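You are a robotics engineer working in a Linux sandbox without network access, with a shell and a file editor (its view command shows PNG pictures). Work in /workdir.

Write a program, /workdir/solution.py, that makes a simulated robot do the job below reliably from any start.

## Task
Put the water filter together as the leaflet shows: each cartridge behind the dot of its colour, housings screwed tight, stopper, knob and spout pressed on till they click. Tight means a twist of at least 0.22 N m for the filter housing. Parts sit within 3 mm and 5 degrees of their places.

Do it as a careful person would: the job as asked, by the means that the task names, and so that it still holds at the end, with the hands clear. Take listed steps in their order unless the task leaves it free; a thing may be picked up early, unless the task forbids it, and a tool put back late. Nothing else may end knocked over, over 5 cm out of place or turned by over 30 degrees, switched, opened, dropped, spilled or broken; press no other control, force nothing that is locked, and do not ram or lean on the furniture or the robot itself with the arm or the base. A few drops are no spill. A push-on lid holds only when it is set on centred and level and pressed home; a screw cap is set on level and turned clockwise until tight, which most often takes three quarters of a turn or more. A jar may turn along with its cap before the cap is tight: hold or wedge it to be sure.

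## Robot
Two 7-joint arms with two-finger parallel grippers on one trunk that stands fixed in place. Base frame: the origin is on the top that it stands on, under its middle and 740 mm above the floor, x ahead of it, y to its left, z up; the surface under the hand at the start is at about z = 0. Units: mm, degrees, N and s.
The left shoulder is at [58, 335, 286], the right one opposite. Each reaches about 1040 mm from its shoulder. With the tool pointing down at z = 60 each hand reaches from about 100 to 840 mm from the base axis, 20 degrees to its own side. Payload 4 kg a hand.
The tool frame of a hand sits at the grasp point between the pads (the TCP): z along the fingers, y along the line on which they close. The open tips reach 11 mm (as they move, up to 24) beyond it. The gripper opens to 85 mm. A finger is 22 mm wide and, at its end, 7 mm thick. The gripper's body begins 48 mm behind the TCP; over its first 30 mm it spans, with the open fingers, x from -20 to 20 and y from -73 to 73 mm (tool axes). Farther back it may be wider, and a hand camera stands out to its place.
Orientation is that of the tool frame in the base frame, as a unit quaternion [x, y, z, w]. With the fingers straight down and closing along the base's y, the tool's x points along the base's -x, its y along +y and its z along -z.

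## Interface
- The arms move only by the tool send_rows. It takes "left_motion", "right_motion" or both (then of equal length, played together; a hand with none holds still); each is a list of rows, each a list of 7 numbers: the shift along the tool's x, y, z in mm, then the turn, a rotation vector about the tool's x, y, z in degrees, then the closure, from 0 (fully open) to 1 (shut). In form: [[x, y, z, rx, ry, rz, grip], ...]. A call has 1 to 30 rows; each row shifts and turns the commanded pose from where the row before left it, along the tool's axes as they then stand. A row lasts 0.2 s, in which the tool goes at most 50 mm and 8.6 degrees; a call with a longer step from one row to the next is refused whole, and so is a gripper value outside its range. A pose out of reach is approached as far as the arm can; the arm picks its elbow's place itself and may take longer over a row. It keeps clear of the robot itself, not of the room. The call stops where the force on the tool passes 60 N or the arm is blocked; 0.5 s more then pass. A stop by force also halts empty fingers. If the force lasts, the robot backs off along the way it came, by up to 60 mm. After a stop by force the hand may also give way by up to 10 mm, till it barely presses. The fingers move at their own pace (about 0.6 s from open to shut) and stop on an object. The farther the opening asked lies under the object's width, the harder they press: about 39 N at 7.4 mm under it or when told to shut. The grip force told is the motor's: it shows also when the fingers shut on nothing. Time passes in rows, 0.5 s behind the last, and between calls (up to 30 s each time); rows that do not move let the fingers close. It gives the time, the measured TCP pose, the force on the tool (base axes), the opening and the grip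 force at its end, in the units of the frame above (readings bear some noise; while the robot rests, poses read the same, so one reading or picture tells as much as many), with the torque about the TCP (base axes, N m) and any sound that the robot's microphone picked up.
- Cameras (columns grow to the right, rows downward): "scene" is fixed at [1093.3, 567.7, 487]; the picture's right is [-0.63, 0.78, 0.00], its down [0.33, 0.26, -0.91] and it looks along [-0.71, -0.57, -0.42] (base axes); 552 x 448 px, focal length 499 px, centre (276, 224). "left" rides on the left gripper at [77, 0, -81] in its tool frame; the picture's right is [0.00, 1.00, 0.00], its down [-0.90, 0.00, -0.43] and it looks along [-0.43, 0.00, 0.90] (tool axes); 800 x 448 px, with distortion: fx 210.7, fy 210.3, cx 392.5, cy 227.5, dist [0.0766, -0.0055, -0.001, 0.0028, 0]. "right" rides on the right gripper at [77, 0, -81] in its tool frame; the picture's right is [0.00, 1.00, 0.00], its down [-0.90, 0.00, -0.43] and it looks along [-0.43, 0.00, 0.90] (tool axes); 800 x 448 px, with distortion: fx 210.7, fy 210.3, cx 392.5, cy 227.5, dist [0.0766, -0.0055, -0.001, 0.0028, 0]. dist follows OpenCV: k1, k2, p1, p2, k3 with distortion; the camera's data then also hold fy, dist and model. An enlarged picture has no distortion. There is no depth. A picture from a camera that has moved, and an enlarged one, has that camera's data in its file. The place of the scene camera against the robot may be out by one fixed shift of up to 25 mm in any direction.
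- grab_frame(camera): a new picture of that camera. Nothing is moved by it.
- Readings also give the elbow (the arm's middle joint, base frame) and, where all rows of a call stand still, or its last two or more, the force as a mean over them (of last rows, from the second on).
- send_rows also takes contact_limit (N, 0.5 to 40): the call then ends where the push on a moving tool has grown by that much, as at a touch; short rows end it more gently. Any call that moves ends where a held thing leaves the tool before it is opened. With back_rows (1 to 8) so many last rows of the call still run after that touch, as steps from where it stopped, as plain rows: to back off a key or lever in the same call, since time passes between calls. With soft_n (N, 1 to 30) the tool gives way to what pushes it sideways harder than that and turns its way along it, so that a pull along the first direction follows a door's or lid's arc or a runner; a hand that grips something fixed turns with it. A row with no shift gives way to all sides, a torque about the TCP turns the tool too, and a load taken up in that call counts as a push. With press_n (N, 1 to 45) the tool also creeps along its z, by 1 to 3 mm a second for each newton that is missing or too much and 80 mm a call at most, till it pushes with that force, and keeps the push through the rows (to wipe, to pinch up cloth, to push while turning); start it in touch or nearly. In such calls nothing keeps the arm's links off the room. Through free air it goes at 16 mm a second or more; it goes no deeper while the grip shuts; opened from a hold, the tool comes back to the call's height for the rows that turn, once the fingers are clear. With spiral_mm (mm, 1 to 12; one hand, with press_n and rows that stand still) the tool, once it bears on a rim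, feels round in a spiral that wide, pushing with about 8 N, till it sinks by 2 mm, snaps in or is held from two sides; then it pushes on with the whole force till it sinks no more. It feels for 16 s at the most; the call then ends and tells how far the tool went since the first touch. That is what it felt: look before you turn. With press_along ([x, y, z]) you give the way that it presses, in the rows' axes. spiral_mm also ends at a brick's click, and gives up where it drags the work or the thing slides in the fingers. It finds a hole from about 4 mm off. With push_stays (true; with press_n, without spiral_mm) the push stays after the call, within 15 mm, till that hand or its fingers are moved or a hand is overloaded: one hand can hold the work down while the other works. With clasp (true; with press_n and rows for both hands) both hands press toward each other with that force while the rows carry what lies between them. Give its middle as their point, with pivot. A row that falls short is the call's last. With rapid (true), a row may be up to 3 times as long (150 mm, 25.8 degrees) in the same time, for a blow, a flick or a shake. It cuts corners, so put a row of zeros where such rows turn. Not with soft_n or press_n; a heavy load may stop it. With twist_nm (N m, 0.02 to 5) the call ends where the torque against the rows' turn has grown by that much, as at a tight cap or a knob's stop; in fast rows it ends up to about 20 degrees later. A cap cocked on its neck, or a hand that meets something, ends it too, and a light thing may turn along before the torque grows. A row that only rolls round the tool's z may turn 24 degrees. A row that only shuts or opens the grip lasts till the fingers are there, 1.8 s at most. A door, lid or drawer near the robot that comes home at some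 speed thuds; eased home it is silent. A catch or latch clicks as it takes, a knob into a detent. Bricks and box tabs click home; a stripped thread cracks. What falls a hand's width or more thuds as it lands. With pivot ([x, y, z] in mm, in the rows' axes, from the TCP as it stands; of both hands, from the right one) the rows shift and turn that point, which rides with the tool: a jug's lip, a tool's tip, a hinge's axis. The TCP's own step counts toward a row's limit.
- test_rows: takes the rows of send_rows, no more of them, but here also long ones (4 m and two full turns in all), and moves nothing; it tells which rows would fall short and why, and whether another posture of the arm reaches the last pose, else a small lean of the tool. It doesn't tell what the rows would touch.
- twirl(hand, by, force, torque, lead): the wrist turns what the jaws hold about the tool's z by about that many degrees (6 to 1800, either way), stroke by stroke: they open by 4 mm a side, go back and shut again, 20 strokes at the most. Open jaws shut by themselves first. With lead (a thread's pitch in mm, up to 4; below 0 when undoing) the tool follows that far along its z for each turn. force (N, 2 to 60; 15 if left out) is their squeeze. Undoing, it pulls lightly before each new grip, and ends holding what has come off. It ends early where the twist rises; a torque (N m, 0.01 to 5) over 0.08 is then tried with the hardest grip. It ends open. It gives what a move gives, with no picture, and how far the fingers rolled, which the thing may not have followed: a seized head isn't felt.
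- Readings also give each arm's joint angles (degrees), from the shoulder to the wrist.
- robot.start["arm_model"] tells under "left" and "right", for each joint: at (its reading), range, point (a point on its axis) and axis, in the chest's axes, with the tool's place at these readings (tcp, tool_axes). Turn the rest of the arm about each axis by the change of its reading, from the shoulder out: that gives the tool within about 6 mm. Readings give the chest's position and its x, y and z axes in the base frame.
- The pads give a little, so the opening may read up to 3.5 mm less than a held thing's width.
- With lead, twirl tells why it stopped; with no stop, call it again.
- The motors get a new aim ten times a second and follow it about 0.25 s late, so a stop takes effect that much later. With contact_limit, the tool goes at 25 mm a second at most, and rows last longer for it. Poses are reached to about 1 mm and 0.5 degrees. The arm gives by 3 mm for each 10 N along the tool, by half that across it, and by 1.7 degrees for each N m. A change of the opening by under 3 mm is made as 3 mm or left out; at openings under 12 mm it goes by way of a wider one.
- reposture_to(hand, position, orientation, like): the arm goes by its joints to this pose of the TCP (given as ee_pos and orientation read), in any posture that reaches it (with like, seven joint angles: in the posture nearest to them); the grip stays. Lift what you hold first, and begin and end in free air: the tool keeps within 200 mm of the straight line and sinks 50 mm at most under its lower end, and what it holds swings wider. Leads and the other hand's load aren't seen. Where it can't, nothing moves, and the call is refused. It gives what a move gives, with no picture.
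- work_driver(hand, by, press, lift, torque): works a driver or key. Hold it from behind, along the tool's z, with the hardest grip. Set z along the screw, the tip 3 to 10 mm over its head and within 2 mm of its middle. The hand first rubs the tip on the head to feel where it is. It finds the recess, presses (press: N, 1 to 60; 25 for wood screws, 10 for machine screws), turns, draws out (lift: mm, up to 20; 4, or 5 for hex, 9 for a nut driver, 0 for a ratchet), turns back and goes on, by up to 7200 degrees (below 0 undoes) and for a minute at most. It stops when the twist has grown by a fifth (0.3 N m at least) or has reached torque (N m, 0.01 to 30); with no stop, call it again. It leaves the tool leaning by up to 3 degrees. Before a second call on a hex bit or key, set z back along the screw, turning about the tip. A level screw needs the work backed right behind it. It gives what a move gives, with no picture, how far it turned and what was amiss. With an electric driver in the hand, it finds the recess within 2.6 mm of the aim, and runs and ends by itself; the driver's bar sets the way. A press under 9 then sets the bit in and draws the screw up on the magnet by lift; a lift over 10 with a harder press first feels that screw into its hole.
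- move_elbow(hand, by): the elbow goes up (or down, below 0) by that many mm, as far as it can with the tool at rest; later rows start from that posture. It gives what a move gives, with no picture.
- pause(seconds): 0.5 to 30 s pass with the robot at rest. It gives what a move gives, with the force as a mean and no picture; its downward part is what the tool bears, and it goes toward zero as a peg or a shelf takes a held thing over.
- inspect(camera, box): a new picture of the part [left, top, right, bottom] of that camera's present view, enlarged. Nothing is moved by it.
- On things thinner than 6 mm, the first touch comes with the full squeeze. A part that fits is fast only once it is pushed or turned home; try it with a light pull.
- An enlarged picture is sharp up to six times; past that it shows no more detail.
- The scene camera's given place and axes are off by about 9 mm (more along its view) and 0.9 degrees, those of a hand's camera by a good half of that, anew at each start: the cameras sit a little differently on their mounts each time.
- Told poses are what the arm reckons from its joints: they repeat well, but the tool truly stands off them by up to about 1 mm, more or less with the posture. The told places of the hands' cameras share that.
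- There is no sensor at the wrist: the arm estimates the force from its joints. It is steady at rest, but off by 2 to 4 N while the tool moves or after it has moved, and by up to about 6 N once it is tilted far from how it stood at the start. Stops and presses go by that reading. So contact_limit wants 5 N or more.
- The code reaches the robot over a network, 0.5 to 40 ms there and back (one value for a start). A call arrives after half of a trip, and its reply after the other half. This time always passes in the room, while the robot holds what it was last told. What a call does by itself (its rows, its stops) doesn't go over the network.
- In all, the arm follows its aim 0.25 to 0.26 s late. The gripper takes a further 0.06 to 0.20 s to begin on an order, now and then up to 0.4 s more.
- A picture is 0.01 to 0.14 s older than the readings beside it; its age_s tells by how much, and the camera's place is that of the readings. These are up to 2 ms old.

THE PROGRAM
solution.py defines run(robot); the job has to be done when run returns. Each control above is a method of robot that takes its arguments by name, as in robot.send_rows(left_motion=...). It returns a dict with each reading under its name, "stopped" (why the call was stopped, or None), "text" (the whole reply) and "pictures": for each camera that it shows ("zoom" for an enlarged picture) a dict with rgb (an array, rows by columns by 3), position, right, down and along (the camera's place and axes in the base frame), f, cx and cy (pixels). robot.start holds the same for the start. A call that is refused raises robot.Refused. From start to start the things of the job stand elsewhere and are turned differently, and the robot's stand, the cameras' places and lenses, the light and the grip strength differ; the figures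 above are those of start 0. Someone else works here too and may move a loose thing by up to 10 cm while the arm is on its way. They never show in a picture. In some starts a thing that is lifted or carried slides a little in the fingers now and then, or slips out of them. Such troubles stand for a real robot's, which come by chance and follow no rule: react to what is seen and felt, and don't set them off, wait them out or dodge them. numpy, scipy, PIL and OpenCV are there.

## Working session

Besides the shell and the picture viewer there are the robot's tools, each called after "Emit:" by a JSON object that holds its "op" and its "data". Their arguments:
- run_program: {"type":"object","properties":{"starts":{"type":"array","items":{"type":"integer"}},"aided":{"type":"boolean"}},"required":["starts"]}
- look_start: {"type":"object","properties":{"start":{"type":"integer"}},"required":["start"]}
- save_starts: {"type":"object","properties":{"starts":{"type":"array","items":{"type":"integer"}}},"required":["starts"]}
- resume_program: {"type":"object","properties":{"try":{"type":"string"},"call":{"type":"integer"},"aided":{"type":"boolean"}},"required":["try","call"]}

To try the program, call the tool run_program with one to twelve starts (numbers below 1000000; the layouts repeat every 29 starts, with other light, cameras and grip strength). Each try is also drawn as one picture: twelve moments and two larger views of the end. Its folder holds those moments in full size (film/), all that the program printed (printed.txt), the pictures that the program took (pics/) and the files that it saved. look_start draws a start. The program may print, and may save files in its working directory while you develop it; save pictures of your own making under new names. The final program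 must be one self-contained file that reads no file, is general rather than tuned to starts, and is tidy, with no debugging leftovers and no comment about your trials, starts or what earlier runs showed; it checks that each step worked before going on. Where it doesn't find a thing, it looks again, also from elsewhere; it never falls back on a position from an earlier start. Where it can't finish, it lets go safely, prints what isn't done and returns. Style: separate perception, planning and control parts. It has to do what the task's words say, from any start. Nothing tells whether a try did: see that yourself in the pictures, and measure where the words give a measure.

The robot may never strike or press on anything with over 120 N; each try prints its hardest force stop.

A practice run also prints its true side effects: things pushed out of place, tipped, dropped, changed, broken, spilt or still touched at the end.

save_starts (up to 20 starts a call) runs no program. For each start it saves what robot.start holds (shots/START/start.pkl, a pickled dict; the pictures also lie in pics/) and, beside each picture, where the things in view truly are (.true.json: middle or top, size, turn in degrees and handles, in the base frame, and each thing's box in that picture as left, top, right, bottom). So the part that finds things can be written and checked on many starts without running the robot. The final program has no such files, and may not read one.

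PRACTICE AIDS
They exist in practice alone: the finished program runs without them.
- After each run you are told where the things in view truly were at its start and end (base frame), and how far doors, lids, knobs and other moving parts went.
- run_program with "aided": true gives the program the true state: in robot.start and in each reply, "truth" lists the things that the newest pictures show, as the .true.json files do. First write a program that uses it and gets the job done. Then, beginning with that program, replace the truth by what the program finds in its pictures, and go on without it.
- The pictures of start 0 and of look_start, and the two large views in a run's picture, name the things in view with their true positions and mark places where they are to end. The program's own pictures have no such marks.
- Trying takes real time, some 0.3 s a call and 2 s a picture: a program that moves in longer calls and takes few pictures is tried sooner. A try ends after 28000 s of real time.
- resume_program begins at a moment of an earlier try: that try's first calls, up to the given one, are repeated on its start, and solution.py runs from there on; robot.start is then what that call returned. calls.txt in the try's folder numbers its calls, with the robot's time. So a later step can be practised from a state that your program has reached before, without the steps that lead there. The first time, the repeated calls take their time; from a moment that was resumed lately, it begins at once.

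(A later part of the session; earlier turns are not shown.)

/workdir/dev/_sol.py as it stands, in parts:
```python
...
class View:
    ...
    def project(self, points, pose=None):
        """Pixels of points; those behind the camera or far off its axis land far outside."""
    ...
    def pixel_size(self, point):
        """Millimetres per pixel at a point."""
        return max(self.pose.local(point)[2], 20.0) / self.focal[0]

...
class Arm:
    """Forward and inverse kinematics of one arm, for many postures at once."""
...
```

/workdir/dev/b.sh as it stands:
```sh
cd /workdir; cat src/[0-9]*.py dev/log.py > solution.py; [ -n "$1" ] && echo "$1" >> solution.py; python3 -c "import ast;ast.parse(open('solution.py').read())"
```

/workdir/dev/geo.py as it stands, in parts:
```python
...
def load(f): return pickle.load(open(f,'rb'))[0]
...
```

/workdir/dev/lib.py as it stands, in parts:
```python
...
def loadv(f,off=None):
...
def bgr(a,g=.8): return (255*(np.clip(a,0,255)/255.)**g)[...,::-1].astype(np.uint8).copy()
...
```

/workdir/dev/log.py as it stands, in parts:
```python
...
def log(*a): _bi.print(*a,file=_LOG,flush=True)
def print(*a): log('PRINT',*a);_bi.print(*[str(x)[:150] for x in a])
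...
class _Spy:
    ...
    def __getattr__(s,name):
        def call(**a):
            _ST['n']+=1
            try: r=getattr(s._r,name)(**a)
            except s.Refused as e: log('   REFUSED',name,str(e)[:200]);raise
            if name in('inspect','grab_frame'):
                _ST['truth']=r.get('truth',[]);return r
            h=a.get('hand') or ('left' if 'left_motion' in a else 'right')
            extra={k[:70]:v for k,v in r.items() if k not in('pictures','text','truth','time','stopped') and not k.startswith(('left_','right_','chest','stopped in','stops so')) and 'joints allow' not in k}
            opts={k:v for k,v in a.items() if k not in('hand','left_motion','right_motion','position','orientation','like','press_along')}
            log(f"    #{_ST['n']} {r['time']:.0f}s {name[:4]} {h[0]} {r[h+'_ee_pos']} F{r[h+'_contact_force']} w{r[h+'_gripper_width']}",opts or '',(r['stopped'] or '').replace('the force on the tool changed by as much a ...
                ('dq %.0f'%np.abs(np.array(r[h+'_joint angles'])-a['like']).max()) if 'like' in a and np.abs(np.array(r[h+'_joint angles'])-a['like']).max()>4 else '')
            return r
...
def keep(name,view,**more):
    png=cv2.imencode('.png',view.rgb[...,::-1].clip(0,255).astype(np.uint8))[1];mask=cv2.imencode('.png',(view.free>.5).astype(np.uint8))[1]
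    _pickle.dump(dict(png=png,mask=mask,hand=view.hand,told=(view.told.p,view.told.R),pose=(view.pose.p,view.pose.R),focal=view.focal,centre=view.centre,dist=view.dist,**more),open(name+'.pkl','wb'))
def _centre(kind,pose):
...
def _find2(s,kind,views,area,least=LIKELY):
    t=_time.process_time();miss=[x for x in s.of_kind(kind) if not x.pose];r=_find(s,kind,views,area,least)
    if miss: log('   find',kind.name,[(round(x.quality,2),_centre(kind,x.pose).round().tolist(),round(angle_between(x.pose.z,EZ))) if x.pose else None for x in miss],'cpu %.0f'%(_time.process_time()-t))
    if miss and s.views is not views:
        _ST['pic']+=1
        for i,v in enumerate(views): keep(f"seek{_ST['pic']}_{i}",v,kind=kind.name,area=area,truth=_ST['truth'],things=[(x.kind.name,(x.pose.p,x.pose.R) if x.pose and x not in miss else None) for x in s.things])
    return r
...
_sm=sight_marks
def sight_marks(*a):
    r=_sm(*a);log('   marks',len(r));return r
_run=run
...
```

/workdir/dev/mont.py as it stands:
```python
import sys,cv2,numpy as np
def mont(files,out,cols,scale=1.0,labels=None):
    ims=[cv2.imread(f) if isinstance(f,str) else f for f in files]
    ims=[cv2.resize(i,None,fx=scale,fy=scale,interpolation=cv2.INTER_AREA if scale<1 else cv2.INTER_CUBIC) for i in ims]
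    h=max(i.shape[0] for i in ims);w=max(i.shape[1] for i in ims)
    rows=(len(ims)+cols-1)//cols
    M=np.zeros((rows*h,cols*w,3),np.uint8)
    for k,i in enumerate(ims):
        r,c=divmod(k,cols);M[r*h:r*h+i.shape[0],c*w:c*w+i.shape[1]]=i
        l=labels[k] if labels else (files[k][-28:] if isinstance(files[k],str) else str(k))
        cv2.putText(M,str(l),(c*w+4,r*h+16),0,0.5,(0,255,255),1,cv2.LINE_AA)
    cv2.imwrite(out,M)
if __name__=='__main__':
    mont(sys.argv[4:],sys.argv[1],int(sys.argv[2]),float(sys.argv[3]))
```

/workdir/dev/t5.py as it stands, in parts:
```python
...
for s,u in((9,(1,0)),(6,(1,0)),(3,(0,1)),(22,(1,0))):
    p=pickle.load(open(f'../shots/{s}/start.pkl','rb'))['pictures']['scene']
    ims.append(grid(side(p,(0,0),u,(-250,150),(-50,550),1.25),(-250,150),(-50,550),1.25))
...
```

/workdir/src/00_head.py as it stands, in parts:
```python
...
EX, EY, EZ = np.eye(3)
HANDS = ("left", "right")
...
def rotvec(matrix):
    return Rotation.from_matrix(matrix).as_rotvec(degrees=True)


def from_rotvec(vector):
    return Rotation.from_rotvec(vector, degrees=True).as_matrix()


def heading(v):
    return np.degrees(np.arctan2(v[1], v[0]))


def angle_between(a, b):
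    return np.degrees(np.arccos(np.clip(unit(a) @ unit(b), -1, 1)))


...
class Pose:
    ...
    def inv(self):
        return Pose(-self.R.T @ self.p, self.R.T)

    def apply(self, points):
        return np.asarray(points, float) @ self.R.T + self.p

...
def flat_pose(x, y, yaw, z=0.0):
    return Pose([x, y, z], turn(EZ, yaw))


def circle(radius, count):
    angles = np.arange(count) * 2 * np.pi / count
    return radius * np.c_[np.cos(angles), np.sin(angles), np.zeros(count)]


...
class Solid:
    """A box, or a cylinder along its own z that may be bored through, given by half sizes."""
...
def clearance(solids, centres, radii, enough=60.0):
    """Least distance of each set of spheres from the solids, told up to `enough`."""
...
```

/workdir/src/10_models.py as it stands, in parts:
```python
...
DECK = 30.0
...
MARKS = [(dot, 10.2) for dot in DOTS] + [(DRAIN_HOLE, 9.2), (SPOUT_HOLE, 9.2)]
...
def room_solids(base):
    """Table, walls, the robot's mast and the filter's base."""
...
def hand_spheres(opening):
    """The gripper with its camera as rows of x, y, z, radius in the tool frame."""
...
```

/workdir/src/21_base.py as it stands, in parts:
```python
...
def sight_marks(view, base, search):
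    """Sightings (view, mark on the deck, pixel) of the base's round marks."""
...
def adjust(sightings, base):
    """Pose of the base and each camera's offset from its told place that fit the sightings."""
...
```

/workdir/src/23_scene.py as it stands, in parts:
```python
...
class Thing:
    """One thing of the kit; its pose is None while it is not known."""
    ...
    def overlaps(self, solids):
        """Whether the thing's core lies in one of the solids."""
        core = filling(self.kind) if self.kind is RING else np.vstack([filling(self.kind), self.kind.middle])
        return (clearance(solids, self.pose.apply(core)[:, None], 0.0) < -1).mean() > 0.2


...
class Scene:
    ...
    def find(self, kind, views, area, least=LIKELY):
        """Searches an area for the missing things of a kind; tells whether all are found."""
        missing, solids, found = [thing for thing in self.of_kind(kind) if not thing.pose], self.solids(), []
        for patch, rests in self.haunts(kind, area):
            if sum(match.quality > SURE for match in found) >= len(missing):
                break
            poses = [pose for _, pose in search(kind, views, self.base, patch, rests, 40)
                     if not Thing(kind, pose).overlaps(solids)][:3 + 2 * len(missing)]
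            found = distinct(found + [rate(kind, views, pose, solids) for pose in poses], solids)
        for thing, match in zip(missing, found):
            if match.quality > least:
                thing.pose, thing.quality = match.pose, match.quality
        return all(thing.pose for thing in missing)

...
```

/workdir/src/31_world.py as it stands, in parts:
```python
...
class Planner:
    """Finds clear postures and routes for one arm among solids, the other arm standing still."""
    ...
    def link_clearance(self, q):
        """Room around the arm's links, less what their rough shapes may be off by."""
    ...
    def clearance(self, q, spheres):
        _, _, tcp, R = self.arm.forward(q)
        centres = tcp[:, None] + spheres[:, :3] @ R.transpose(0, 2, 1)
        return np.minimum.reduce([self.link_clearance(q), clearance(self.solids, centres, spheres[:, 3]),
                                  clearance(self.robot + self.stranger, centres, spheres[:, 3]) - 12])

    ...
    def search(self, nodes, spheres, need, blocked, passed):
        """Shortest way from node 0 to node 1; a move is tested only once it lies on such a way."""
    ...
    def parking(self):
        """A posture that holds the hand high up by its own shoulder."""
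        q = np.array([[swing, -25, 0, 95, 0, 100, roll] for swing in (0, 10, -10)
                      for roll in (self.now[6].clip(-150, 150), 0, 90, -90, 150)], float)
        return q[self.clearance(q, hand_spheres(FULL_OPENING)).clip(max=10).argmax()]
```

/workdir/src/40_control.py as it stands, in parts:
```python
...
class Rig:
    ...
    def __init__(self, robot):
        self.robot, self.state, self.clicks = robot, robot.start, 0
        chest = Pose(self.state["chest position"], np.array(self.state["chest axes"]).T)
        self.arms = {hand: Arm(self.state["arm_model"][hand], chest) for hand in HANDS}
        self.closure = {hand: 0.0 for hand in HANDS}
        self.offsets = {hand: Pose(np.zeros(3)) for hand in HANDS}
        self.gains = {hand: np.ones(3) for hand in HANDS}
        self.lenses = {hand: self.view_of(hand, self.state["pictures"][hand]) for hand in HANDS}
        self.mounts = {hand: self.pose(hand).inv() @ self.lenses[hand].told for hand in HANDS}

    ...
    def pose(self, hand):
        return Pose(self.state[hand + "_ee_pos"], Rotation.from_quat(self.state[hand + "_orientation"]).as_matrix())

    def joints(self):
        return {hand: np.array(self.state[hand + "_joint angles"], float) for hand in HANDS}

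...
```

```bash
cd /workdir; grep -n -m1 -A22 "> take ring" runs/013_start60/log.txt | cut -c1-170;  grep -m1 -A38 "> take ring" runs/013_start63/log.txt | cut -c1-170 | tail -29
python3 - <<'E'
def sub(f,a,b):
    s=open(f).read();assert a in s,(f,a);open(f,'w').write(s.replace(a,b))
sub('dev/log.py',"    r=_sm(*a);log('   marks',len(r));return r","    r=_sm(*a);log('   marks',len(r));_ST['cal']=_ST.get('cal',0)+1;keep(f\"cal{_ST['cal']}\",a[0],base=(a[1].p,a[1].R),marks=[x[1:] for x in r]);return r")
sub('dev/log.py',"(round(x.quality,2),","(round(float(x.quality),2),")
sub('src/23_scene.py',"""            poses = [pose for _, pose in search(kind, views, self.base, patch, rests, 40)
                     if not Thing(kind, pose).overlaps(solids)][:3 + 2 * len(missing)]""","""            poses = [pose for _, pose in (search(kind, views, self.base, patch, rests, 40) if rests else [])
                     if not Thing(kind, pose).overlaps(solids)][:3 + 2 * len(missing)]""")
E
sh dev/b.sh "
def _g(s): raise Trouble('cal only')
Scene.survey=lambda s,v:_g(s)"
```

```text
160: > take ring
161-    #117 182s send l [231.4, 328.9, 469.4] F[0.2, 0.6, 0.8] w24.1    
162-    #118 186s repo l [633.5, 175.2, 115.8] F[-1.9, 0.7, 1.6] w24.1    
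163-    #119 187s send l [633.6, 175.4, 116.0] F[-2.0, 0.9, 1.7] w24.1    
164-   fit013 ring v1 q0.79 d[ 0.2 -1.7  0.1] r[-0.  0.  0.] err[-0.2 -2.   3.2] tilt 0/0
165-    #122 188s send l [633.7, 173.5, 115.6] F[-1.2, 1.6, 1.6] w24.1    
166-    #123 192s send l [633.8, 173.2, 48.2] F[-1.4, 0.4, 0.8] w24.1 {'contact_limit': 8.0}   
167-   fit014 ring v1 q0.71 d[-0.1 -0.  -0.2] r[-0.  0.  0.] err[-0.3 -2.   3.1] tilt 0/0
168-   fit015 ring v2 q0.75 d[-0. -0. -0.] r[-0. -0. -0.] err[-0.2 -2.   3.2] tilt 0/0
169-    #125 193s send l [633.6, 173.2, 48.0] F[-1.4, 0.4, 0.8] w24.1 {'contact_limit': 8.0}   
170-    #126 195s send l [633.9, 173.9, 43.1] F[-1.0, -0.8, 0.3] w24.1 {'contact_limit': 6}   
171-    #127 195s send l [633.7, 174.0, 43.9] F[-1.8, -0.6, 0.3] w24.1    
172-    #128 197s send l [634.2, 173.7, 45.3] F[-0.1, 1.1, 3.7] w0.0    
173-    #129 197s send l [634.1, 173.7, 45.3] F[-0.2, 1.1, 3.8] w0.0    
174-    #130 198s send l [633.4, 174.3, 44.0] F[-0.4, 2.1, 0.5] w24.1    
175-PRINT ring behind the white dot: the ring is not between the fingers as it should be
176-> put_away
177- > back_off
178-    #131 200s send l [632.7, 174.1, 74.5] F[-0.8, -0.3, -1.3] w24.1 {'contact_limit': 20}   
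179-> fill ring behind the black dot
180- > seek ring
181-    #132 204s repo l [624.0, 227.5, 225.2] F[-0.5, 0.8, 1.6] w24.1    
182-    #133 205s send l [623.9, 227.6, 224.1] F[-0.4, 0.5, 1.4] w85.0    
    #124 197s send r [174.8, 172.8, 45.7] F[0.7, 1.2, 0.0] w23.7 {'contact_limit': 8.0}   
    #125 198s send r [173.2, 173.2, 40.9] F[1.4, 0.8, -0.4] w23.7 {'contact_limit': 6}   
    #126 199s send r [173.5, 173.1, 41.1] F[1.2, 0.7, -0.4] w23.7    
    #127 200s send r [173.6, 173.6, 41.6] F[1.3, 0.5, 0.2] w7.7    
    #128 201s send r [173.7, 173.7, 41.6] F[1.6, 0.5, 0.3] w7.7    
 > lift
    #129 203s send r [174.5, 173.4, 55.6] F[1.5, 1.0, -0.2] w7.7 {'contact_limit': 8.0}   
    #130 204s send r [173.5, 173.2, 81.8] F[0.1, 1.5, -0.2] w7.7    
 < lift True cpu 0
 > carry
    #131 207s repo r [191.2, 165.3, 133.2] F[-0.1, 2.5, 0.6] w7.7    
    #132 209s repo r [370.6, 1.7, 265.1] F[2.5, 2.2, 0.3] w7.7    
    #133 211s repo r [336.9, 193.9, 110.5] F[1.2, 1.8, -0.1] w7.7    
    #134 212s send r [337.1, 194.1, 111.7] F[1.7, 1.6, 0.1] w7.7    
 > lower
   fit016 ring v1 q0.76 d[-1.8  1.6 -0.3] r[-0.  -1.8 -0. ] err[-0.4  0.9 -0.9] tilt 2/1
   fit017 ring v1 q0.76 d[-1.7  1.7 -0.6] r[ 0.1 -1.9 -0. ] err[-0.3  0.7 -0.6] tilt 2/1
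    #136 213s send r [338.1, 195.5, 111.8] F[1.2, 0.4, -0.4] w7.7    
    #137 214s send r [337.9, 194.4, 89.7] F[-0.3, 0.4, -0.7] w7.7    
    #138 216s send r [338.3, 196.1, 70.5] F[1.4, 1.5, 0.3] w7.7 {'contact_limit': 8.0}   
 > let_go
    #139 217s send r [337.6, 195.1, 70.9] F[-1.1, -0.3, 1.6] w17.3    
    #140 218s send r [338.6, 196.3, 82.9] F[0.3, 3.3, -0.1] w17.3    
    #141 220s send r [338.0, 195.2, 141.1] F[0.8, 0.4, 0.2] w17.3    
 > sits_home ring ring behind the white dot
   fit018 ring v1 q0.84 d[ 0.  -0.5 -1.2] r[ 0.2  0.3 -0. ] err[-0.3  1.1 -0.4] tilt 0/0
 < sits_home True cpu 0
< fill  cpu 5
> fill ring behind the black dot
```

Emit:
{"op": "run_program", "data": {"starts": [60,68], "aided": true}}

```text
start 60: the program ran to its end; ended at 40 s after 27 calls; force stops 0; side effects: none; picture: runs/014_start60/film.png
truly, at the start (base frame, mm): sealing ring middle [731.0, 142.0, 19.0], turned 160.0 degrees; white cartridge middle [737.0, 19.0, 44.0], turned 142.0 degrees; sealing ring middle [658.0, 169.0, 19.0], turned 160.0 degrees; black cartridge middle [740.0, -94.0, 44.0], turned -162.0 degrees; sealing ring middle [584.0, 196.0, 19.0], turned 160.0 degrees; orange cartridge middle [893.0, -47.0, 44.0], turned 1.0 degrees; filter housing middle [256.0, 45.0, 62.0], turned 177.0 degrees; filter housing middle [265.0, -92.0, 62.0], turned -167.0 degrees; filter housing middle [139.0, -56.0, 27.0], turned -78.0 degrees; filter spout middle [352.0, 163.0, 73.0], turned -142.0 degrees; drain stopper middle [420.0, 217.0, 25.0], turned -142.0 degrees; tap knob middle [495.0, 133.0, 11.0], turned 170.0 degrees; filter leaflet middle [448.0, -263.0, 133.0], turned -179.0 degrees; small block middle [393.0, 196.0,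 11.0], turned -142.0 degrees
truly, at the end (base frame, mm): sealing ring middle [731.0, 142.0, 19.0], turned 160.0 degrees; white cartridge middle [737.0, 19.0, 44.0], turned 142.0 degrees; sealing ring middle [658.0, 169.0, 19.0], turned 160.0 degrees; black cartridge middle [740.0, -94.0, 44.0], turned -162.0 degrees; sealing ring middle [584.0, 196.0, 19.0], turned 160.0 degrees; orange cartridge middle [893.0, -47.0, 44.0], turned 1.0 degrees; filter housing middle [256.0, 45.0, 62.0], turned 177.0 degrees; filter housing middle [265.0, -92.0, 62.0], turned -167.0 degrees; filter housing middle [139.0, -56.0, 27.0], turned -78.0 degrees; filter spout middle [352.0, 163.0, 73.0], turned -142.0 degrees; drain stopper middle [420.0, 217.0, 25.0], turned -142.0 degrees; tap knob middle [495.0, 133.0, 11.0], turned 170.0 degrees
Could not look from there: no clear way for the right arm
Could not look from there: no clear way for the right arm
Could not look from there: no clear way for the right arm
Could not look from there: no clear way for the right arm
Stopped: the right camera did not make out the base's marks
Not done: nothing is mounted.

start 68: the program ran to its end; ended at 69 s after 51 calls; force stops 0; side effects: none; picture: runs/014_start68/film.png
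truly, at the start (base frame, mm): sealing ring middle [714.0, 150.0, 19.0], turned -171.0 degrees; white cartridge middle [750.0, 12.0, 44.0], turned 179.0 degrees; sealing ring middle [637.0, 139.0, 19.0], turned -171.0 degrees; black cartridge middle [711.0, -66.0, 44.0], turned 155.0 degrees; sealing ring middle [560.0, 127.0, 19.0], turned -171.0 degrees; orange cartridge middle [823.0, -110.0, 44.0], turned -16.0 degrees; filter housing middle [281.0, 82.0, 62.0], turned 178.0 degrees; filter housing middle [250.0, -18.0, 62.0], turned 167.0 degrees; filter housing middle [87.0, -98.0, 27.0], turned -98.0 degrees; filter spout middle [299.0, 159.0, 11.0], turned 175.0 degrees; drain stopper middle [435.0, 157.0, 25.0], turned 178.0 degrees; tap knob middle [418.0, 80.0, 11.0], turned 88.0 degrees; filter leaflet middle [487.0, -261.0, 133.0], turned 167.0 degrees; small block middle [400.0, 158.0, 11.0], turned 178.0 degrees
truly, at the end (base frame, mm): sealing ring middle [714.0, 150.0, 19.0], turned -171.0 degrees; white cartridge middle [750.0, 12.0, 44.0], turned 179.0 degrees; sealing ring middle [637.0, 139.0, 19.0], turned -171.0 degrees; black cartridge middle [711.0, -66.0, 44.0], turned 155.0 degrees; sealing ring middle [560.0, 127.0, 19.0], turned -171.0 degrees; orange cartridge middle [823.0, -110.0, 44.0], turned -16.0 degrees; filter housing middle [281.0, 82.0, 62.0], turned 178.0 degrees; filter housing middle [250.0, -18.0, 62.0], turned 167.0 degrees; filter housing middle [87.0, -98.0, 27.0], turned -98.0 degrees; filter spout middle [299.0, 159.0, 11.0], turned 175.0 degrees; drain stopper middle [435.0, 157.0, 25.0], turned 178.0 degrees; tap knob middle [418.0, 80.0, 11.0], turned 88.0 degrees; small block middle [400.0, 158.0, 11.0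], turned 178.0 degrees
Stopped: cal only
Stopped: no clear way for the right arm
Not done: nothing is mounted.
```

```bash
cd /workdir; cat > dev/t13.py <<'E'
import sys;sys.path.insert(0,'dev')
from lib import *
for d in sys.argv[1:]:
    vs=[loadv(f'{d}/cal{i}') for i in range(1,len(glob.glob(d+'/cal*.pkl'))+1)]
    S=[(v,m,p) for v in vs for m,p in v.d['marks']]
    B=Pose(*vs[0].d['base']);print(d,B.p,heading(B.R[:,0]))
    for k in range(1,len(vs)+1):
        s=[x for x in S if x[0] in vs[:k]];B,off=adjust(s,B);print(k,B.p,'%.2f'%heading(B.R[:,0]),[(o.p,rotvec(o.R)) for o in off.values()])
    for v in vs:
        print(v.hand,'tilt %.0f'%angle_between(v.told.z,-EZ),'f %.0f'%v.focal[0],v.size,[np.round((v.project(B.apply(m),v.told@off[v.hand])-p)*v.pixel_size(B.apply(m)),1).tolist() for m,p in v.d['marks']])
E
python3 dev/t13.py runs/014_start68 runs/014_start60; grep -v "marks" runs/014_start60/log.txt | cut -c1-120 | head -3;  tail -12 runs/014_start68/log.txt | cut -c1-150
```

```text
runs/014_start68 [496. -40.   0.] 180.0
1 [507.35 -34.89   0.01] -179.24 [(array([-0.  , -1.31, 12.64]), array([0.04, 0.08, 0.04])), (array([0., 0., 0.]), array([0., 0., 0.]))]
2 [508.33 -37.61   0.01] -179.41 [(array([ 0.06, -1.38, 13.41]), array([-0.23, -0.25,  0.03])), (array([0., 0., 0.]), array([0., 0., 0.]))]
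3 [508.33 -37.61   0.01] -179.41 [(array([ 0.06, -1.38, 13.41]), array([-0.23, -0.25,  0.03])), (array([0., 0., 0.]), array([0., 0., 0.]))]
4 [503.26 -35.22   0.01] -179.45 [(array([ 0.49, -6.36, 10.96]), array([-0.22, -0.24,  0.07])), (array([0., 0., 0.]), array([0., 0., 0.]))]
5 [503.25 -35.22   0.01] -179.46 [(array([ 0.46, -6.35, 10.97]), array([-0.22, -0.23,  0.08])), (array([ 2.54,  1.18, -6.13]), array([-0.5 ,  0.43, -0.02]))]
6 [503.18 -35.23   0.01] -179.57 [(array([ 0.16, -6.22, 10.87]), array([-0.2 , -0.18,  0.21])), (array([ 7.35,  0.36, -5.9 ]), array([-0.61, -0.26, -0.21]))]
7 [502.22 -34.94   0.03] -178.58 [(array([  3.4 , -10.61,  10.84]), array([-0.77, -0.82, -1.02])), (array([11.29, -0.96, -7.35]), array([-0.55, -0.75, -1.44]))]
8 [501.17 -34.89  -0.02] -179.19 [(array([  2.1 , -11.32,   9.99]), array([-0.87, -0.68, -0.36])), (array([ 8.32, -1.37, -7.33]), array([-0.54, -0.3 , -0.54]))]
left tilt 26 f 596 [800 448] [[0.7, -1.4], [0.7, -1.1], [0.9, -1.2]]
left tilt 26 f 342 [800 448] [[0.1, -0.5], [0.1, 0.1], [-0.2, -0.0], [0.1, -0.1], [-0.2, -0.0]]
left tilt 26 f 344 [800 448] []
left tilt 26 f 571 [800 448] [[-0.6, 2.6], [-0.5, 2.2], [-0.1, 1.2], [-0.6, 2.5], [0.1, -0.0]]
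right tilt 25 f 505 [800 448] [[-0.2, 0.0], [-0.3, 0.3], [-0.6, 0.1], [-0.3, 0.1], [-0.3, 0.3]]
right tilt 26 f 346 [800 448] [[0.1, -0.1], [-0.1, 0.1], [-0.3, 0.2], [0.0, -0.0]]
right tilt 25 f 458 [800 448] [[0.5, -0.2], [0.1, 0.0], [0.1, -0.2], [0.2, -0.0], [0.4, -0.2]]
right tilt 5 f 639 [800 448] [[0.1, 0.2], [0.1, -0.0], [0.2, -0.3], [0.1, 0.1], [-0.0, -0.4]]
runs/014_start60 [500. -36.   0.] 180.0
1 [492.74 -38.7    0.01] 179.59 [(array([-0.01, -1.09,  8.08]), array([ 0.3 , -0.07, -0.03])), (array([0., 0., 0.]), array([0., 0., 0.]))]
2 [498.23 -35.99   0.01] 179.47 [(array([ 5.35,  1.43, 10.26]), array([ 0.1 , -0.22, -0.01])), (array([0., 0., 0.]), array([0., 0., 0.]))]
3 [500.14 -36.27   0.  ] 179.74 [(array([ 4.6 ,  3.1 , 10.93]), array([ 0.12, -0.06, -0.22])), (array([0., 0., 0.]), array([0., 0., 0.]))]
4 [500.2  -36.19   0.01] 179.88 [(array([ 4.77,  3.25, 10.89]), array([ 0.15, -0.06, -0.38])), (array([0., 0., 0.]), array([0., 0., 0.]))]
left tilt 26 f 596 [800 448] [[-0.1, -0.0], [-0.0, 0.1], [-0.0, 0.0], [-0.1, 0.1], [-0.1, -0.0]]
left tilt 26 f 336 [800 448] [[0.1, -0.1], [0.1, 0.0], [0.1, -0.0], [0.1, -0.1]]
left tilt 25 f 343 [800 448] [[0.0, 0.1], [-0.0, 0.0], [-0.1, 0.1], [-0.0, 0.0], [-0.1, 0.1]]
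left tilt 26 f 581 [800 448] [[0.0, -0.1], [0.1, -0.0], [0.1, -0.0], [0.1, -0.1], [0.1, 0.0]]
> get_to_know
    #1 3s repo r [231.0, -328.4, 470.2] F[0.1, 0.3, -0.4] w85.0    
 > calibrate
   marks 5
    #45 62s send r [498.4, -0.5, 314.5] F[0.1, 0.7, -0.1] w85.2    
    #46 64s repo r [636.3, 29.4, 244.7] F[0.8, 0.5, -2.7] w85.2    
    #47 65s send r [636.2, 29.1, 244.7] F[0.9, 0.5, -2.6] w85.2    
    #49 68s repo r [110.5, -11.9, 279.5] F[-0.8, 1.6, -2.6] w85.2    dq 5
    #50 69s send r [110.9, -11.4, 279.3] F[-0.6, 1.6, -2.8] w85.2    
PRINT Stopped: cal only
> put_away
 > back_off
PRINT Stopped: no clear way for the right arm
PRINT Not done: nothing is mounted.
END cpu 7
```

```bash
cd /workdir; cat > dev/t14.py <<'E'
import sys;sys.path.insert(0,'dev')
from lib import *
import sol
_ls=sol.least_squares
def ls(f,x0,**k):
    r=_ls(f,x0,**k);print('robust',r.cost,r.nfev,r.status,r.x)
    r2=_ls(f,x0);print('plain',r2.cost,r2.nfev,r2.status,r2.x)
    r=_ls(f,r2.x,**k);print('robust2',r.cost,r.nfev,r.status,r.x)
    return r
sol.least_squares=ls
d=sys.argv[1]
vs=[loadv(f'{d}/cal{i}') for i in range(1,len(glob.glob(d+'/cal*.pkl'))+1)]
S=[(v,m,p) for v in vs for m,p in v.d['marks']]
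B,off=adjust(S,Pose(*vs[0].d['base']))
for v in vs:
    print(v.hand,[np.round((v.project(B.apply(m),v.told@off[v.hand])-p)*v.pixel_size(B.apply(m)),1).tolist() for m,p in v.d['marks']])
ims=[]
for v in vs[:4]:
    im=bgr(v.rgb)
    for m,r in MARKS:
        for q in v.project(B.apply(circle(r,20)+[*m,DECK]),v.told@off[v.hand]): cv2.circle(im,(int(q[0]),int(q[1])),1,(0,255,0),-1)
    ims.append(im)
mont(ims,'dev/o/m.png',2,.7)
E
python3 dev/t14.py runs/014_start68
```

```text
robust 58.8093187872818 28 2 [501.17 -34.89 180.81  -0.02   2.1  -11.32   9.99  -0.87  -0.68  -0.36   8.32  -1.37  -7.33  -0.54  -0.3   -0.54]
plain 129.0997048066274 5 2 [502.05 -34.85 181.26  -0.49   2.84 -10.83  11.25  -0.82  -0.75  -0.69   9.5   -0.69  -7.14  -0.42  -0.42  -1.08]
robust2 58.80931878703441 10 2 [501.17 -34.89 180.81  -0.02   2.1  -11.32   9.99  -0.87  -0.68  -0.36   8.32  -1.37  -7.33  -0.54  -0.3   -0.54]
left [[0.7, -1.4], [0.7, -1.1], [0.9, -1.2]]
left [[0.1, -0.5], [0.1, 0.1], [-0.2, -0.0], [0.1, -0.1], [-0.2, -0.0]]
left []
left [[-0.6, 2.6], [-0.5, 2.2], [-0.1, 1.2], [-0.6, 2.5], [0.1, -0.0]]
right [[-0.2, 0.0], [-0.3, 0.3], [-0.6, 0.1], [-0.3, 0.1], [-0.3, 0.3]]
right [[0.1, -0.1], [-0.1, 0.1], [-0.3, 0.2], [0.0, -0.0]]
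right [[0.5, -0.2], [0.1, 0.0], [0.1, -0.2], [0.2, -0.0], [0.4, -0.2]]
right [[0.1, 0.2], [0.1, -0.0], [0.2, -0.3], [0.1, 0.1], [-0.0, -0.4]]
```

View /workdir/dev/o/m.png

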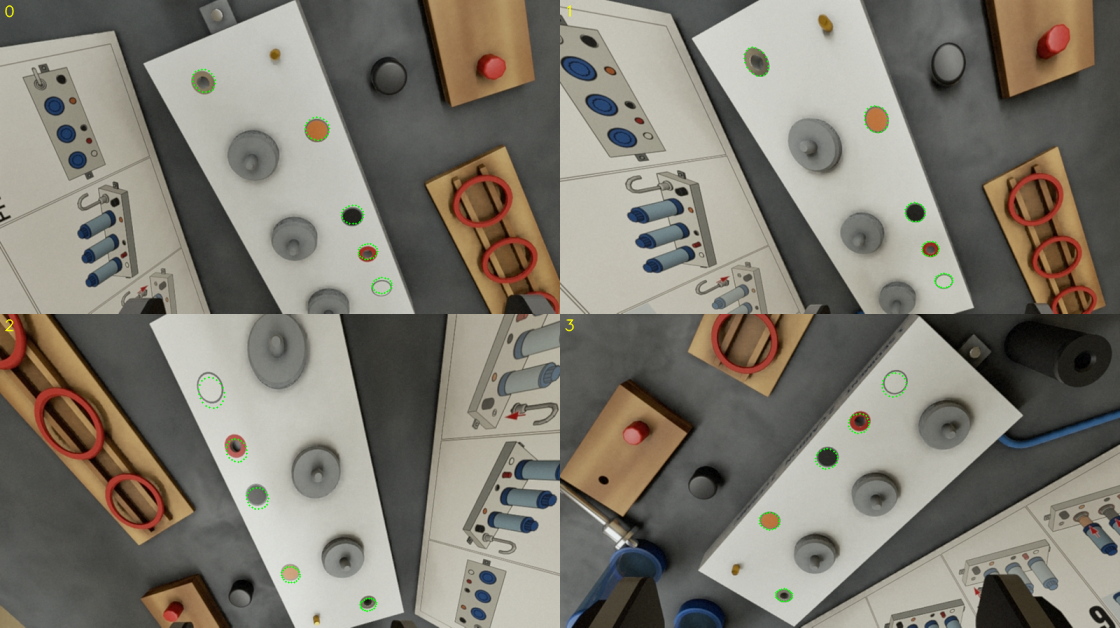

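```bash
cd /workdir; cat > dev/t15.py <<'E'
import sys;sys.path.insert(0,'dev')
from lib import *
d=sys.argv[1];B=flat_pose(*map(float,sys.argv[2:5]))
vs=[loadv(f'{d}/cal{i}') for i in range(1,len(glob.glob(d+'/cal*.pkl'))+1)]
for v in vs:
    S=sight_marks(v,Pose(*v.d['base']),True)
    if len(S)<4: print(v.hand,len(S));continue
    f=lambda x:np.concatenate([(v.project(B.apply(m),v.told@Pose(x[:3],from_rotvec(x[3:])))-p)*v.pixel_size(B.apply(m)) for _,m,p in S])
    r=least_squares(f,np.zeros(6));print(v.hand,len(S),r.x,'rms %.2f'%r.fun.std(),v.centre,v.focal,'told',v.told.p)
E
python3 dev/t15.py runs/014_start68 500 -35 180;python3 dev/t15.py runs/014_start60 500 -35 180; ls runs/014_start68/pics | head -30; cat runs/014_start68/pics/*zoom*.json | head -c 900; head -24 runs/014_start68/log.txt | cut -c1-130
```

```text
left 3
left 5 [-2.47 -5.55  9.96  0.47  0.14  0.9 ] rms 0.02 [522.  342.7] [342.2 342.2] told [456.7  46.  273.4]
left 5 [ 1.14 -4.33 11.68 -0.24 -0.3   0.66] rms 0.02 [414.5 346.2] [344.1 344.1] told [559.1 -37.2 273.8]
left 5 [-1.09 -4.22 11.49 -0.19 -0.3   0.61] rms 0.03 [365.7 221. ] [571.3 571.3] told [637.2 111.7 381.5]
right 5 [ 2.5  -1.55 -7.33 -0.53  0.46  0.58] rms 0.06 [458.1 279.9] [505.3 505.3] told [335.3   4.7 382.7]
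right 4 [ 0.33 -1.26 -7.21 -0.42  1.15  0.92] rms 0.01 [481.4 347.5] [346.2 346.2] told [446.2   5.4 273.6]
right 5 [ 5.88 -2.85 -7.12 -0.78  0.04  0.38] rms 0.02 [263.5 268.9] [457.5 457.5] told [499.  105.8 273.7]
right 5 [ 5.59 -2.94 -6.73 -0.83  0.04  0.4 ] rms 0.01 [390.3 185.2] [638.7 638.7] told [520.2  37.9 418.5]
left 5 [ 5.32  3.42 10.41  0.26  0.01 -0.45] rms 0.02 [474.9 263.5] [596.2 596.2] told [342.7  61.3 382.1]
left 4 [ 7.84  3.58 10.87  0.3  -0.43 -0.69] rms 0.01 [472.  337.8] [336.3 336.3] told [436.9   1.1 273.9]
left 5 [ 3.89  3.27 11.07  0.02 -0.08 -0.5 ] rms 0.01 [419.  344.9] [342.9 342.9] told [546.7 -36.7 274.1]
left 5 [ 3.81  2.29 10.79  0.1  -0.06 -0.51] rms 0.01 [373.2 222.3] [581.2 581.2] told [629.2 109.9 382.2]
000_left.json
000_left.png
000_right.json
000_right.png
000_scene.json
000_scene.png
007_zoom.json
007_zoom.png
008_left.json
008_left.png
012_zoom.json
012_zoom.png
018_zoom.json
018_zoom.png
022_zoom.json
022_zoom.png
023_left.json
023_left.png
028_left.json
028_left.png
031_left.json
031_left.png
039_zoom.json
039_zoom.png
040_right.json
040_right.png
044_zoom.json
044_zoom.png
048_zoom.json
048_zoom.png
{"position": [337.2, 57.8, 382.0], "right": [0.3413, 0.9399, 0.0011], "down": [0.8477, -0.3083, 0.4317], "along": [0.4061, -0.1465, -0.902], "f": 596.2, "cx": 473.6, "cy": 263.5, "age_s": 0.019}{"position": [456.7, 46.0, 273.4], "right": [0.3403, 0.9403, -0.0024], "down": [0.8483, -0.3059, 0.4323], "along": [0.4058, -0.1491, -0.9017], "f": 342.2, "cx": 522.0, "cy": 342.7, "age_s": 0.026}{"position": [559.1, -37.2, 273.8], "right": [-0.3419, -0.9397, 0.0025], "down": [-0.8475, 0.3095, 0.4312], "along": [-0.4059, 0.1454, -0.9022], "f": 344.1, "cx": 414.5, "cy": 346.2, "age_s": 0.025}{"position": [637.2, 111.7, 381.5], "right": [0.6411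, -0.7675, 0.0002], "down": [-0.6924, -0.5781, 0.4317], "along": [-0.3312, -0.277, -0.902], "f": 571.3, "cx": 365.7, "cy": 221.0, "age_s": 0.045}{"position": [335.3, 4.7, 382.7], "right": [-0.0018, 1.0, 0.0043], "down": [0.904, -0.0002, 0.4277], "along": [0.42> get_to_know
    #1 2s repo r [494.8, -279.2, 509.7] F[2.1, 0.0, -2.0] w85.2    
    #2 4s repo r [227.2, -339.1, 430.3] F[0.6, 0.9, -0.3] w85.2    
    #3 6s repo r [231.2, -328.7, 470.4] F[0.5, 0.5, -2.1] w85.2    
 > calibrate
    #4 9s repo l [409.2, 31.4, 299.5] F[0.7, 0.5, 0.5] w85.2    
    #5 10s send l [409.2, 31.2, 299.9] F[0.8, 0.3, 0.5] w85.2    
   marks 3
    #8 12s repo l [528.9, 19.2, 191.0] F[0.2, -1.1, -0.1] w85.2    
    #9 13s send l [528.6, 19.2, 191.2] F[0.2, -1.1, -0.4] w85.2    
   marks 5
    #11 16s send l [528.7, 18.8, 191.9] F[1.8, -0.9, 0.2] w85.2    
    #12 19s repo l [461.6, 50.1, 117.9] F[0.5, -0.3, 0.7] w85.2    
    #13 22s repo l [486.2, -11.4, 191.8] F[1.3, -0.8, -0.2] w85.2    
    #14 23s send l [486.1, -11.2, 191.7] F[1.4, -0.8, -0.2] w85.2    
   marks 0
    #16 26s repo l [577.7, 62.1, 300.0] F[0.3, -1.0, -0.4] w85.2    
    #17 27s send l [577.6, 61.9, 299.6] F[0.3, -1.1, -0.4] w85.2    
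   marks 5
    #20 28s send l [578.3, 61.8, 300.1] F[0.5, -1.1, 1.1] w85.2    
    #21 31s repo l [720.0, 170.9, 244.2] F[0.8, -0.7, 0.9] w85.2    
    #22 32s send l [720.0, 170.9, 244.4] F[0.8, -0.9, 0.9] w85.2    
    #24 36s repo l [250.6, 106.1, 278.4] F[1.3, -1.4, 1.5] w85.2    
    #25 36s send l [250.6, 105.9, 278.6] F[1.4, -1.3, 1.5] w85.2    
```

```bash
cd /workdir; python3 - <<'E'
def sub(f,a,b):
    s=open(f).read();assert a in s,(f,a);open(f,'w').write(s.replace(a,b))
sub('dev/log.py',"            h=a.get('hand') or","            _ST['r']={k:v for k,v in r.items() if k.startswith(('left_','right_'))}\n            h=a.get('hand') or")
sub('dev/log.py',"dist=view.dist,**more)","dist=view.dist,readings=_ST.get('r'),**more)")
sub('dev/log.py',"                ('dq %.0f'","                np.round(a['like']).astype(int).tolist() if 'like' in a else '',('dq %.0f'")
sub('src/31_world.py',"[[swing, -25, 0, 95, 0, 100, roll]","[[swing, 0, 0, 80, 0, 100, roll]")
sub('src/31_world.py',"np.minimum.reduce([self.link_clearance(q), clearance","np.minimum.reduce([self.link_clearance(q) + 12, clearance")
sub('src/31_world.py',".clip(max=10).argmax()",".clip(max=20).argmax()")
E
sh dev/b.sh "
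def _cal(s,sightings):
    rng=np.random.default_rng(1);B=s.scene.base;marks=np.array([[*m,DECK] for m,_ in MARKS]);rims=(marks[:,None]+circle(15,4)).reshape(-1,3);n=0
    _pickle.dump({k:v for k,v in s.rig.robot.start.items() if k!='pictures'},open('start.pkl','wb'))
    for i in range(200):
        R=tool_down(rng.uniform(0,360),rng.choice([0,0,0,25,-20,40]),rng.choice([0,0,0,15,-15]));t=Pose(B.apply([rng.uniform(-90,90),-30,DECK])-R@s.rig.mounts[s.hand].apply(EZ*rng.uniform(250,400)),R)
        if t.p[2]<175 or replace(s.rig.lenses[s.hand],pose=s.rig.camera(s.hand,t)).sees(B.apply(rims)).mean()<1 or not s.go_look([t]): continue
        sight_marks(s.rig.close_view(s.hand,B.apply(marks),55),B,True);n+=1
        if n>=12: break
    if s.hand=='right': raise Trouble('cal only')
    return []
Assembler.calibrate=_cal"
```

```text
(no output)
```

Emit:
{"op": "run_program", "data": {"starts": [68,63], "aided": true}}

```text
start 68: the program ran to its end; ended at 160 s after 103 calls; force stops 0; side effects: none; picture: runs/015_start68/film.png
truly, at the start (base frame, mm): sealing ring middle [714.0, 150.0, 19.0], turned -171.0 degrees; white cartridge middle [750.0, 12.0, 44.0], turned 179.0 degrees; sealing ring middle [637.0, 139.0, 19.0], turned -171.0 degrees; black cartridge middle [711.0, -66.0, 44.0], turned 155.0 degrees; sealing ring middle [560.0, 127.0, 19.0], turned -171.0 degrees; orange cartridge middle [823.0, -110.0, 44.0], turned -16.0 degrees; filter housing middle [281.0, 82.0, 62.0], turned 178.0 degrees; filter housing middle [250.0, -18.0, 62.0], turned 167.0 degrees; filter housing middle [87.0, -98.0, 27.0], turned -98.0 degrees; filter spout middle [299.0, 159.0, 11.0], turned 175.0 degrees; drain stopper middle [435.0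, 157.0, 25.0], turned 178.0 degrees; tap knob middle [418.0, 80.0, 11.0], turned 88.0 degrees; filter leaflet middle [487.0, -261.0, 133.0], turned 167.0 degrees; small block middle [400.0, 158.0, 11.0], turned 178.0 degrees
truly, at the end (base frame, mm): sealing ring middle [714.0, 150.0, 19.0], turned -171.0 degrees; white cartridge middle [750.0, 12.0, 44.0], turned 179.0 degrees; sealing ring middle [637.0, 139.0, 19.0], turned -171.0 degrees; black cartridge middle [711.0, -66.0, 44.0], turned 155.0 degrees; sealing ring middle [560.0, 127.0, 19.0], turned -171.0 degrees; orange cartridge middle [823.0, -110.0, 44.0], turned -16.0 degrees; filter housing middle [281.0, 82.0, 62.0], turned 178.0 degrees; filter housing middle [250.0, -18.0, 62.0], turned 167.0 degrees; filter housing middle [87.0, -98.0, 27.0], turned -98.0 degrees; filter spout middle [299.0, 159.0, 11.0], turned 175.0 degrees; drain stopper middle [435.0, 157.0, 25.0], turned 178.0 degrees; tap knob middle [418.0, 80.0, 11.0], turned 88.0 degrees; filter leaflet middle [487.0, -261.0, 133.0], turned 167.0 degrees
Stopped: cal only
Not done: nothing is mounted.

start 63: the program ran to its end; ended at 189 s after 103 calls; force stops 0; side effects: none; picture: runs/015_start63/film.png
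truly, at the start (base frame, mm): sealing ring middle [185.0, 353.0, 19.0], turned -91.0 degrees; white cartridge middle [279.0, 323.0, 44.0], turned -88.0 degrees; sealing ring middle [183.0, 275.0, 19.0], turned -91.0 degrees; black cartridge middle [355.0, 338.0, 44.0], turned 167.0 degrees; sealing ring middle [181.0, 197.0, 19.0], turned -91.0 degrees; orange cartridge middle [406.0, 394.0, 44.0], turned -10.0 degrees; filter housing middle [224.0, -179.0, 62.0], turned -67.0 degrees; filter housing middle [365.0, -139.0, 27.0], turned -128.0 degrees; filter housing middle [322.0, -291.0, 27.0], turned 97.0 degrees; filter spout middle [105.0, -72.0, 73.0], turned -113.0 degrees; drain stopper middle [139.0, 8.0, 25.0], turned -113.0 degrees; tap knob middle [221.0, 70.0, 11.0], turned 122.0 degrees; filter leaflet middle [545.0, -20.0, 133.0], turned -89.0 degrees; small block middle [126.0, -24.0, 11.0], turned -113.0 degrees; ribbed board middle [183.0, 275.0, 9.0], turned -91.0 degrees
truly, at the end (base frame, mm): sealing ring middle [185.0, 353.0, 19.0], turned -91.0 degrees; white cartridge middle [279.0, 323.0, 44.0], turned -88.0 degrees; sealing ring middle [183.0, 275.0, 19.0], turned -91.0 degrees; black cartridge middle [355.0, 338.0, 44.0], turned 167.0 degrees; sealing ring middle [181.0, 197.0, 19.0], turned -91.0 degrees; orange cartridge middle [406.0, 394.0, 44.0], turned -10.0 degrees; filter housing middle [224.0, -179.0, 62.0], turned -67.0 degrees; filter housing middle [365.0, -139.0, 27.0], turned -128.0 degrees; filter housing middle [322.0, -291.0, 27.0], turned 97.0 degrees; filter spout middle [105.0, -72.0, 73.0], turned -113.0 degrees; drain stopper middle [139.0, 8.0, 25.0], turned -113.0 degrees; tap knob middle [221.0, 70.0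, 11.0], turned 122.0 degrees
Stopped: cal only
Not done: nothing is mounted.
```

```bash
cd /workdir; cat > dev/t16.py <<'E'
import sys;sys.path.insert(0,'dev')
from lib import *
d=sys.argv[1];B0=np.array(list(map(float,sys.argv[2:5])))
st=pickle.load(open(d+'/start.pkl','rb'));chest=Pose(st['chest position'],np.array(st['chest axes']).T);arms={h:Arm(st['arm_model'][h],chest) for h in HANDS}
vs=[loadv(f'{d}/cal{i}') for i in range(1,len(glob.glob(d+'/cal*.pkl'))+1)];vs=[v for v in vs if len(v.d['marks'])>=4]
for v in vs:
    r=v.d['readings'];v.q=np.array(r[v.hand+'_joint angles']);v.T=Pose(r[v.hand+'_ee_pos'],Rotation.from_quat(r[v.hand+'_orientation']).as_matrix())
def run(name,n,sig,corr,V=vs,show=False):
    def f(x,V=V,prior=True):
        B=flat_pose(*(B0+x[:3]));out=[]
        for v in V:
            y=x[3:].reshape(2,-1)[HANDS.index(v.hand)];C=corr(v,y[6:])@v.told@Pose(y[:3],from_rotvec(y[3:6]))
            out+=[(v.project(B.apply(m),C)-p)*v.pixel_size(B.apply(m))/.1 for m,p in v.d['marks']]
        return np.concatenate(out+[x[3:]/np.tile([5,5,8,.7,.7,.7,*sig],2)]*prior)
    r=least_squares(f,np.zeros(3+2*(6+n)));e=f(r.x,vs,False)*.1
    print(name,'rms all %.2f max %.2f'%(e.std(),abs(e).max()),'base',r.x[:3]);print('   ',r.x[3:9+n],'\n   ',r.x[9+n:])
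I=Pose(np.zeros(3))
def about(v,y): return Pose(v.T.p+y[:3],from_rotvec(y[3:]))@Pose(-v.T.p)
def joint(v,y): a=arms[v.hand];return a.pose(v.q+y[:7])@a.pose(v.q).inv()
print(len(vs))
run('plain',0,[],lambda v,y:I)
run('tcp',6,[.7]*3+[.4]*3,about)
run('joint',7,[.2]*7,joint)
run('joint+tcp',13,[.2]*7+[.7]*3+[.4]*3,lambda v,y:about(v,y[7:])@joint(v,y))
E
python3 dev/t16.py runs/015_start68 500 -35 180;python3 dev/t16.py runs/015_start63 335 100 -90; grep repo runs/015_start68/log.txt | awk '{print $7}' | sort -n | head -3
```

```text
19
plain rms all 0.76 max 2.33 base [1.61 0.46 0.68]
    [-2.12 -7.99 12.8  -0.53  0.14  0.08] 
    [ 5.71 -2.09 -7.44 -0.63  0.17 -0.28]
tcp rms all 0.18 max 0.74 base [ 0.91  1.46 -0.05]
    [-0.6  -8.03 12.44 -0.4  -0.07  0.53 -0.94 -1.2   2.09  0.75  0.19 -0.24] 
    [ 5.9  -2.56 -7.45 -0.72 -0.    0.43  0.89  1.44 -0.6  -0.06  0.03  0.  ]
joint rms all 0.11 max 0.34 base [ 0.57 -0.5  -0.06]
    [ 0.4  -6.   10.66 -0.15 -0.26  0.47  0.17  0.01 -0.    0.03 -0.01  0.12  0.08] 
    [ 6.14 -2.62 -7.37 -0.73 -0.05  0.42 -0.11  0.09 -0.02 -0.06  0.01  0.04  0.09]
joint+tcp rms all 0.08 max 0.23 base [ 0.64 -0.41 -0.16]
    [ 0.05 -5.73 10.48 -0.1  -0.22  0.69  0.06 -0.02 -0.02  0.03 -0.02  0.11  0.07 -0.2  -0.34 -0.48 -0.01  0.08 -0.  ] 
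    [ 5.8  -2.57 -7.62 -0.73  0.04  0.35 -0.08 -0.02  0.03  0.    0.02  0.02 -0.05  0.18  0.39 -0.9  -0.    0.06 -0.05]
24
plain rms all 0.41 max 1.13 base [-0.32  0.2  -0.13]
    [ 3.67  0.96 -7.93 -0.08  0.15 -0.13] 
    [ 3.91 -0.9  -2.41  0.05 -0.18  0.58]
tcp rms all 0.17 max 0.53 base [-0.65 -0.23 -0.15]
    [ 3.42  1.35 -8.35 -0.06  0.15  0.02  0.06  0.26 -0.93 -0.1   0.01  0.11] 
    [ 3.98 -0.51 -2.78  0.07 -0.19  0.64 -0.35 -0.12 -0.47 -0.17  0.07 -0.01]
joint rms all 0.14 max 0.47 base [-0.19  0.23  0.08]
    [ 3.84  0.78 -7.74 -0.1   0.09 -0.25 -0.13 -0.    0.01  0.02 -0.05 -0.03  0.02] 
    [ 4.16 -0.98 -2.42  0.03 -0.2   0.37  0.01  0.01 -0.01  0.02  0.02  0.03 -0.07]
joint+tcp rms all 0.08 max 0.25 base [-0.5  -0.15 -0.08]
    [ 3.64  1.34 -8.39 -0.04  0.12 -0.19 -0.06  0.    0.02  0.   -0.05 -0.01  0.04  0.01  0.03 -0.81 -0.04 -0.   -0.03] 
    [ 4.01 -0.6  -2.98  0.06 -0.18  0.51 -0.   -0.01 -0.02  0.03  0.01  0.02 -0.1  -0.07 -0.01 -0.64 -0.08  0.03  0.01]
135.7]
183.6]
183.8]
```

```bash
cd /workdir; grep -B3 -A3 " 135.7\]" runs/015_start68/log.txt | cut -c1-150; python3 - <<'E'
import sys;sys.path.insert(0,'dev')
from lib import *
st=pickle.load(open('runs/015_start68/start.pkl','rb'));chest=Pose(st['chest position'],np.array(st['chest axes']).T);arms={h:Arm(st['arm_model'][h],chest) for h in HANDS}
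B=flat_pose(500,-35,180);un=[Solid(B @ Pose([50, 250, 135]), (320, 170, 135)), Solid(Pose(EZ * 70), (2000, 2000, 70))]
pk=np.array([0,0,0,80,0,100,0.]);print(arms['left'].pose(pk).p)
for f in sorted(glob.glob('runs/015_start68/cal*.pkl'))[:8]:
    v=loadv(f);r=v.d['readings'];J={h:np.array(r[h+'_joint angles']) for h in HANDS};P=Planner(arms,J,v.hand,room_solids(B)+un)
    print(v.hand,J[v.hand],P.link_clearance(P.now[None]),P.clearance(P.now[None],hand_spheres(85)))
E
```

```text
    #42 70s send l [471.1, 31.4, 199.7] F[1.0, -0.9, 1.1] w85.2     
   marks 2
    #44 75s send l [471.6, 31.9, 200.3] F[1.4, 0.7, 0.0] w85.2     
    #45 78s repo l [427.0, 22.7, 135.7] F[0.0, -0.5, 0.8] w85.2    [18, 50, -44, 77, 31, 80, 121] 
    #46 80s repo l [503.5, -9.8, 183.6] F[0.4, 0.2, 0.8] w85.2    [37, 39, 0, 73, 0, 68, 144] 
    #47 81s send l [503.4, -9.5, 183.5] F[0.4, 0.2, 0.8] w85.2     
   marks 3
[369.82 328.54 451.91]
left [-26.   18.2 -51.2 128.1 -51.5  18.6  93.8] [50.] [48.]
left [   2.1   41.   -62.1   77.3   35.8   82.4 -118. ] [50.] [48.]
left [  36.7   32.1    1.5   82.9   -1.    65.1 -146.8] [50.] [48.]
left [ 35.9  39.6  -2.7  72.4   1.9  68.1 142.8] [50.] [28.32]
right [ 36.8  38.    0.1  63.3   0.   79.  -19.2] [50.] [48.]
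right [42.9 43.4 -1.3 42.2  1.  94.3 46.5] [45.78] [48.]
right [ 35.3  50.2 -31.1  55.3  27.6  94.1 105.3] [35.56] [43.13]
right [ 21.4  53.6 -16.5  28.3  -1.5 102.4  12.4] [29.34] [41.34]
```

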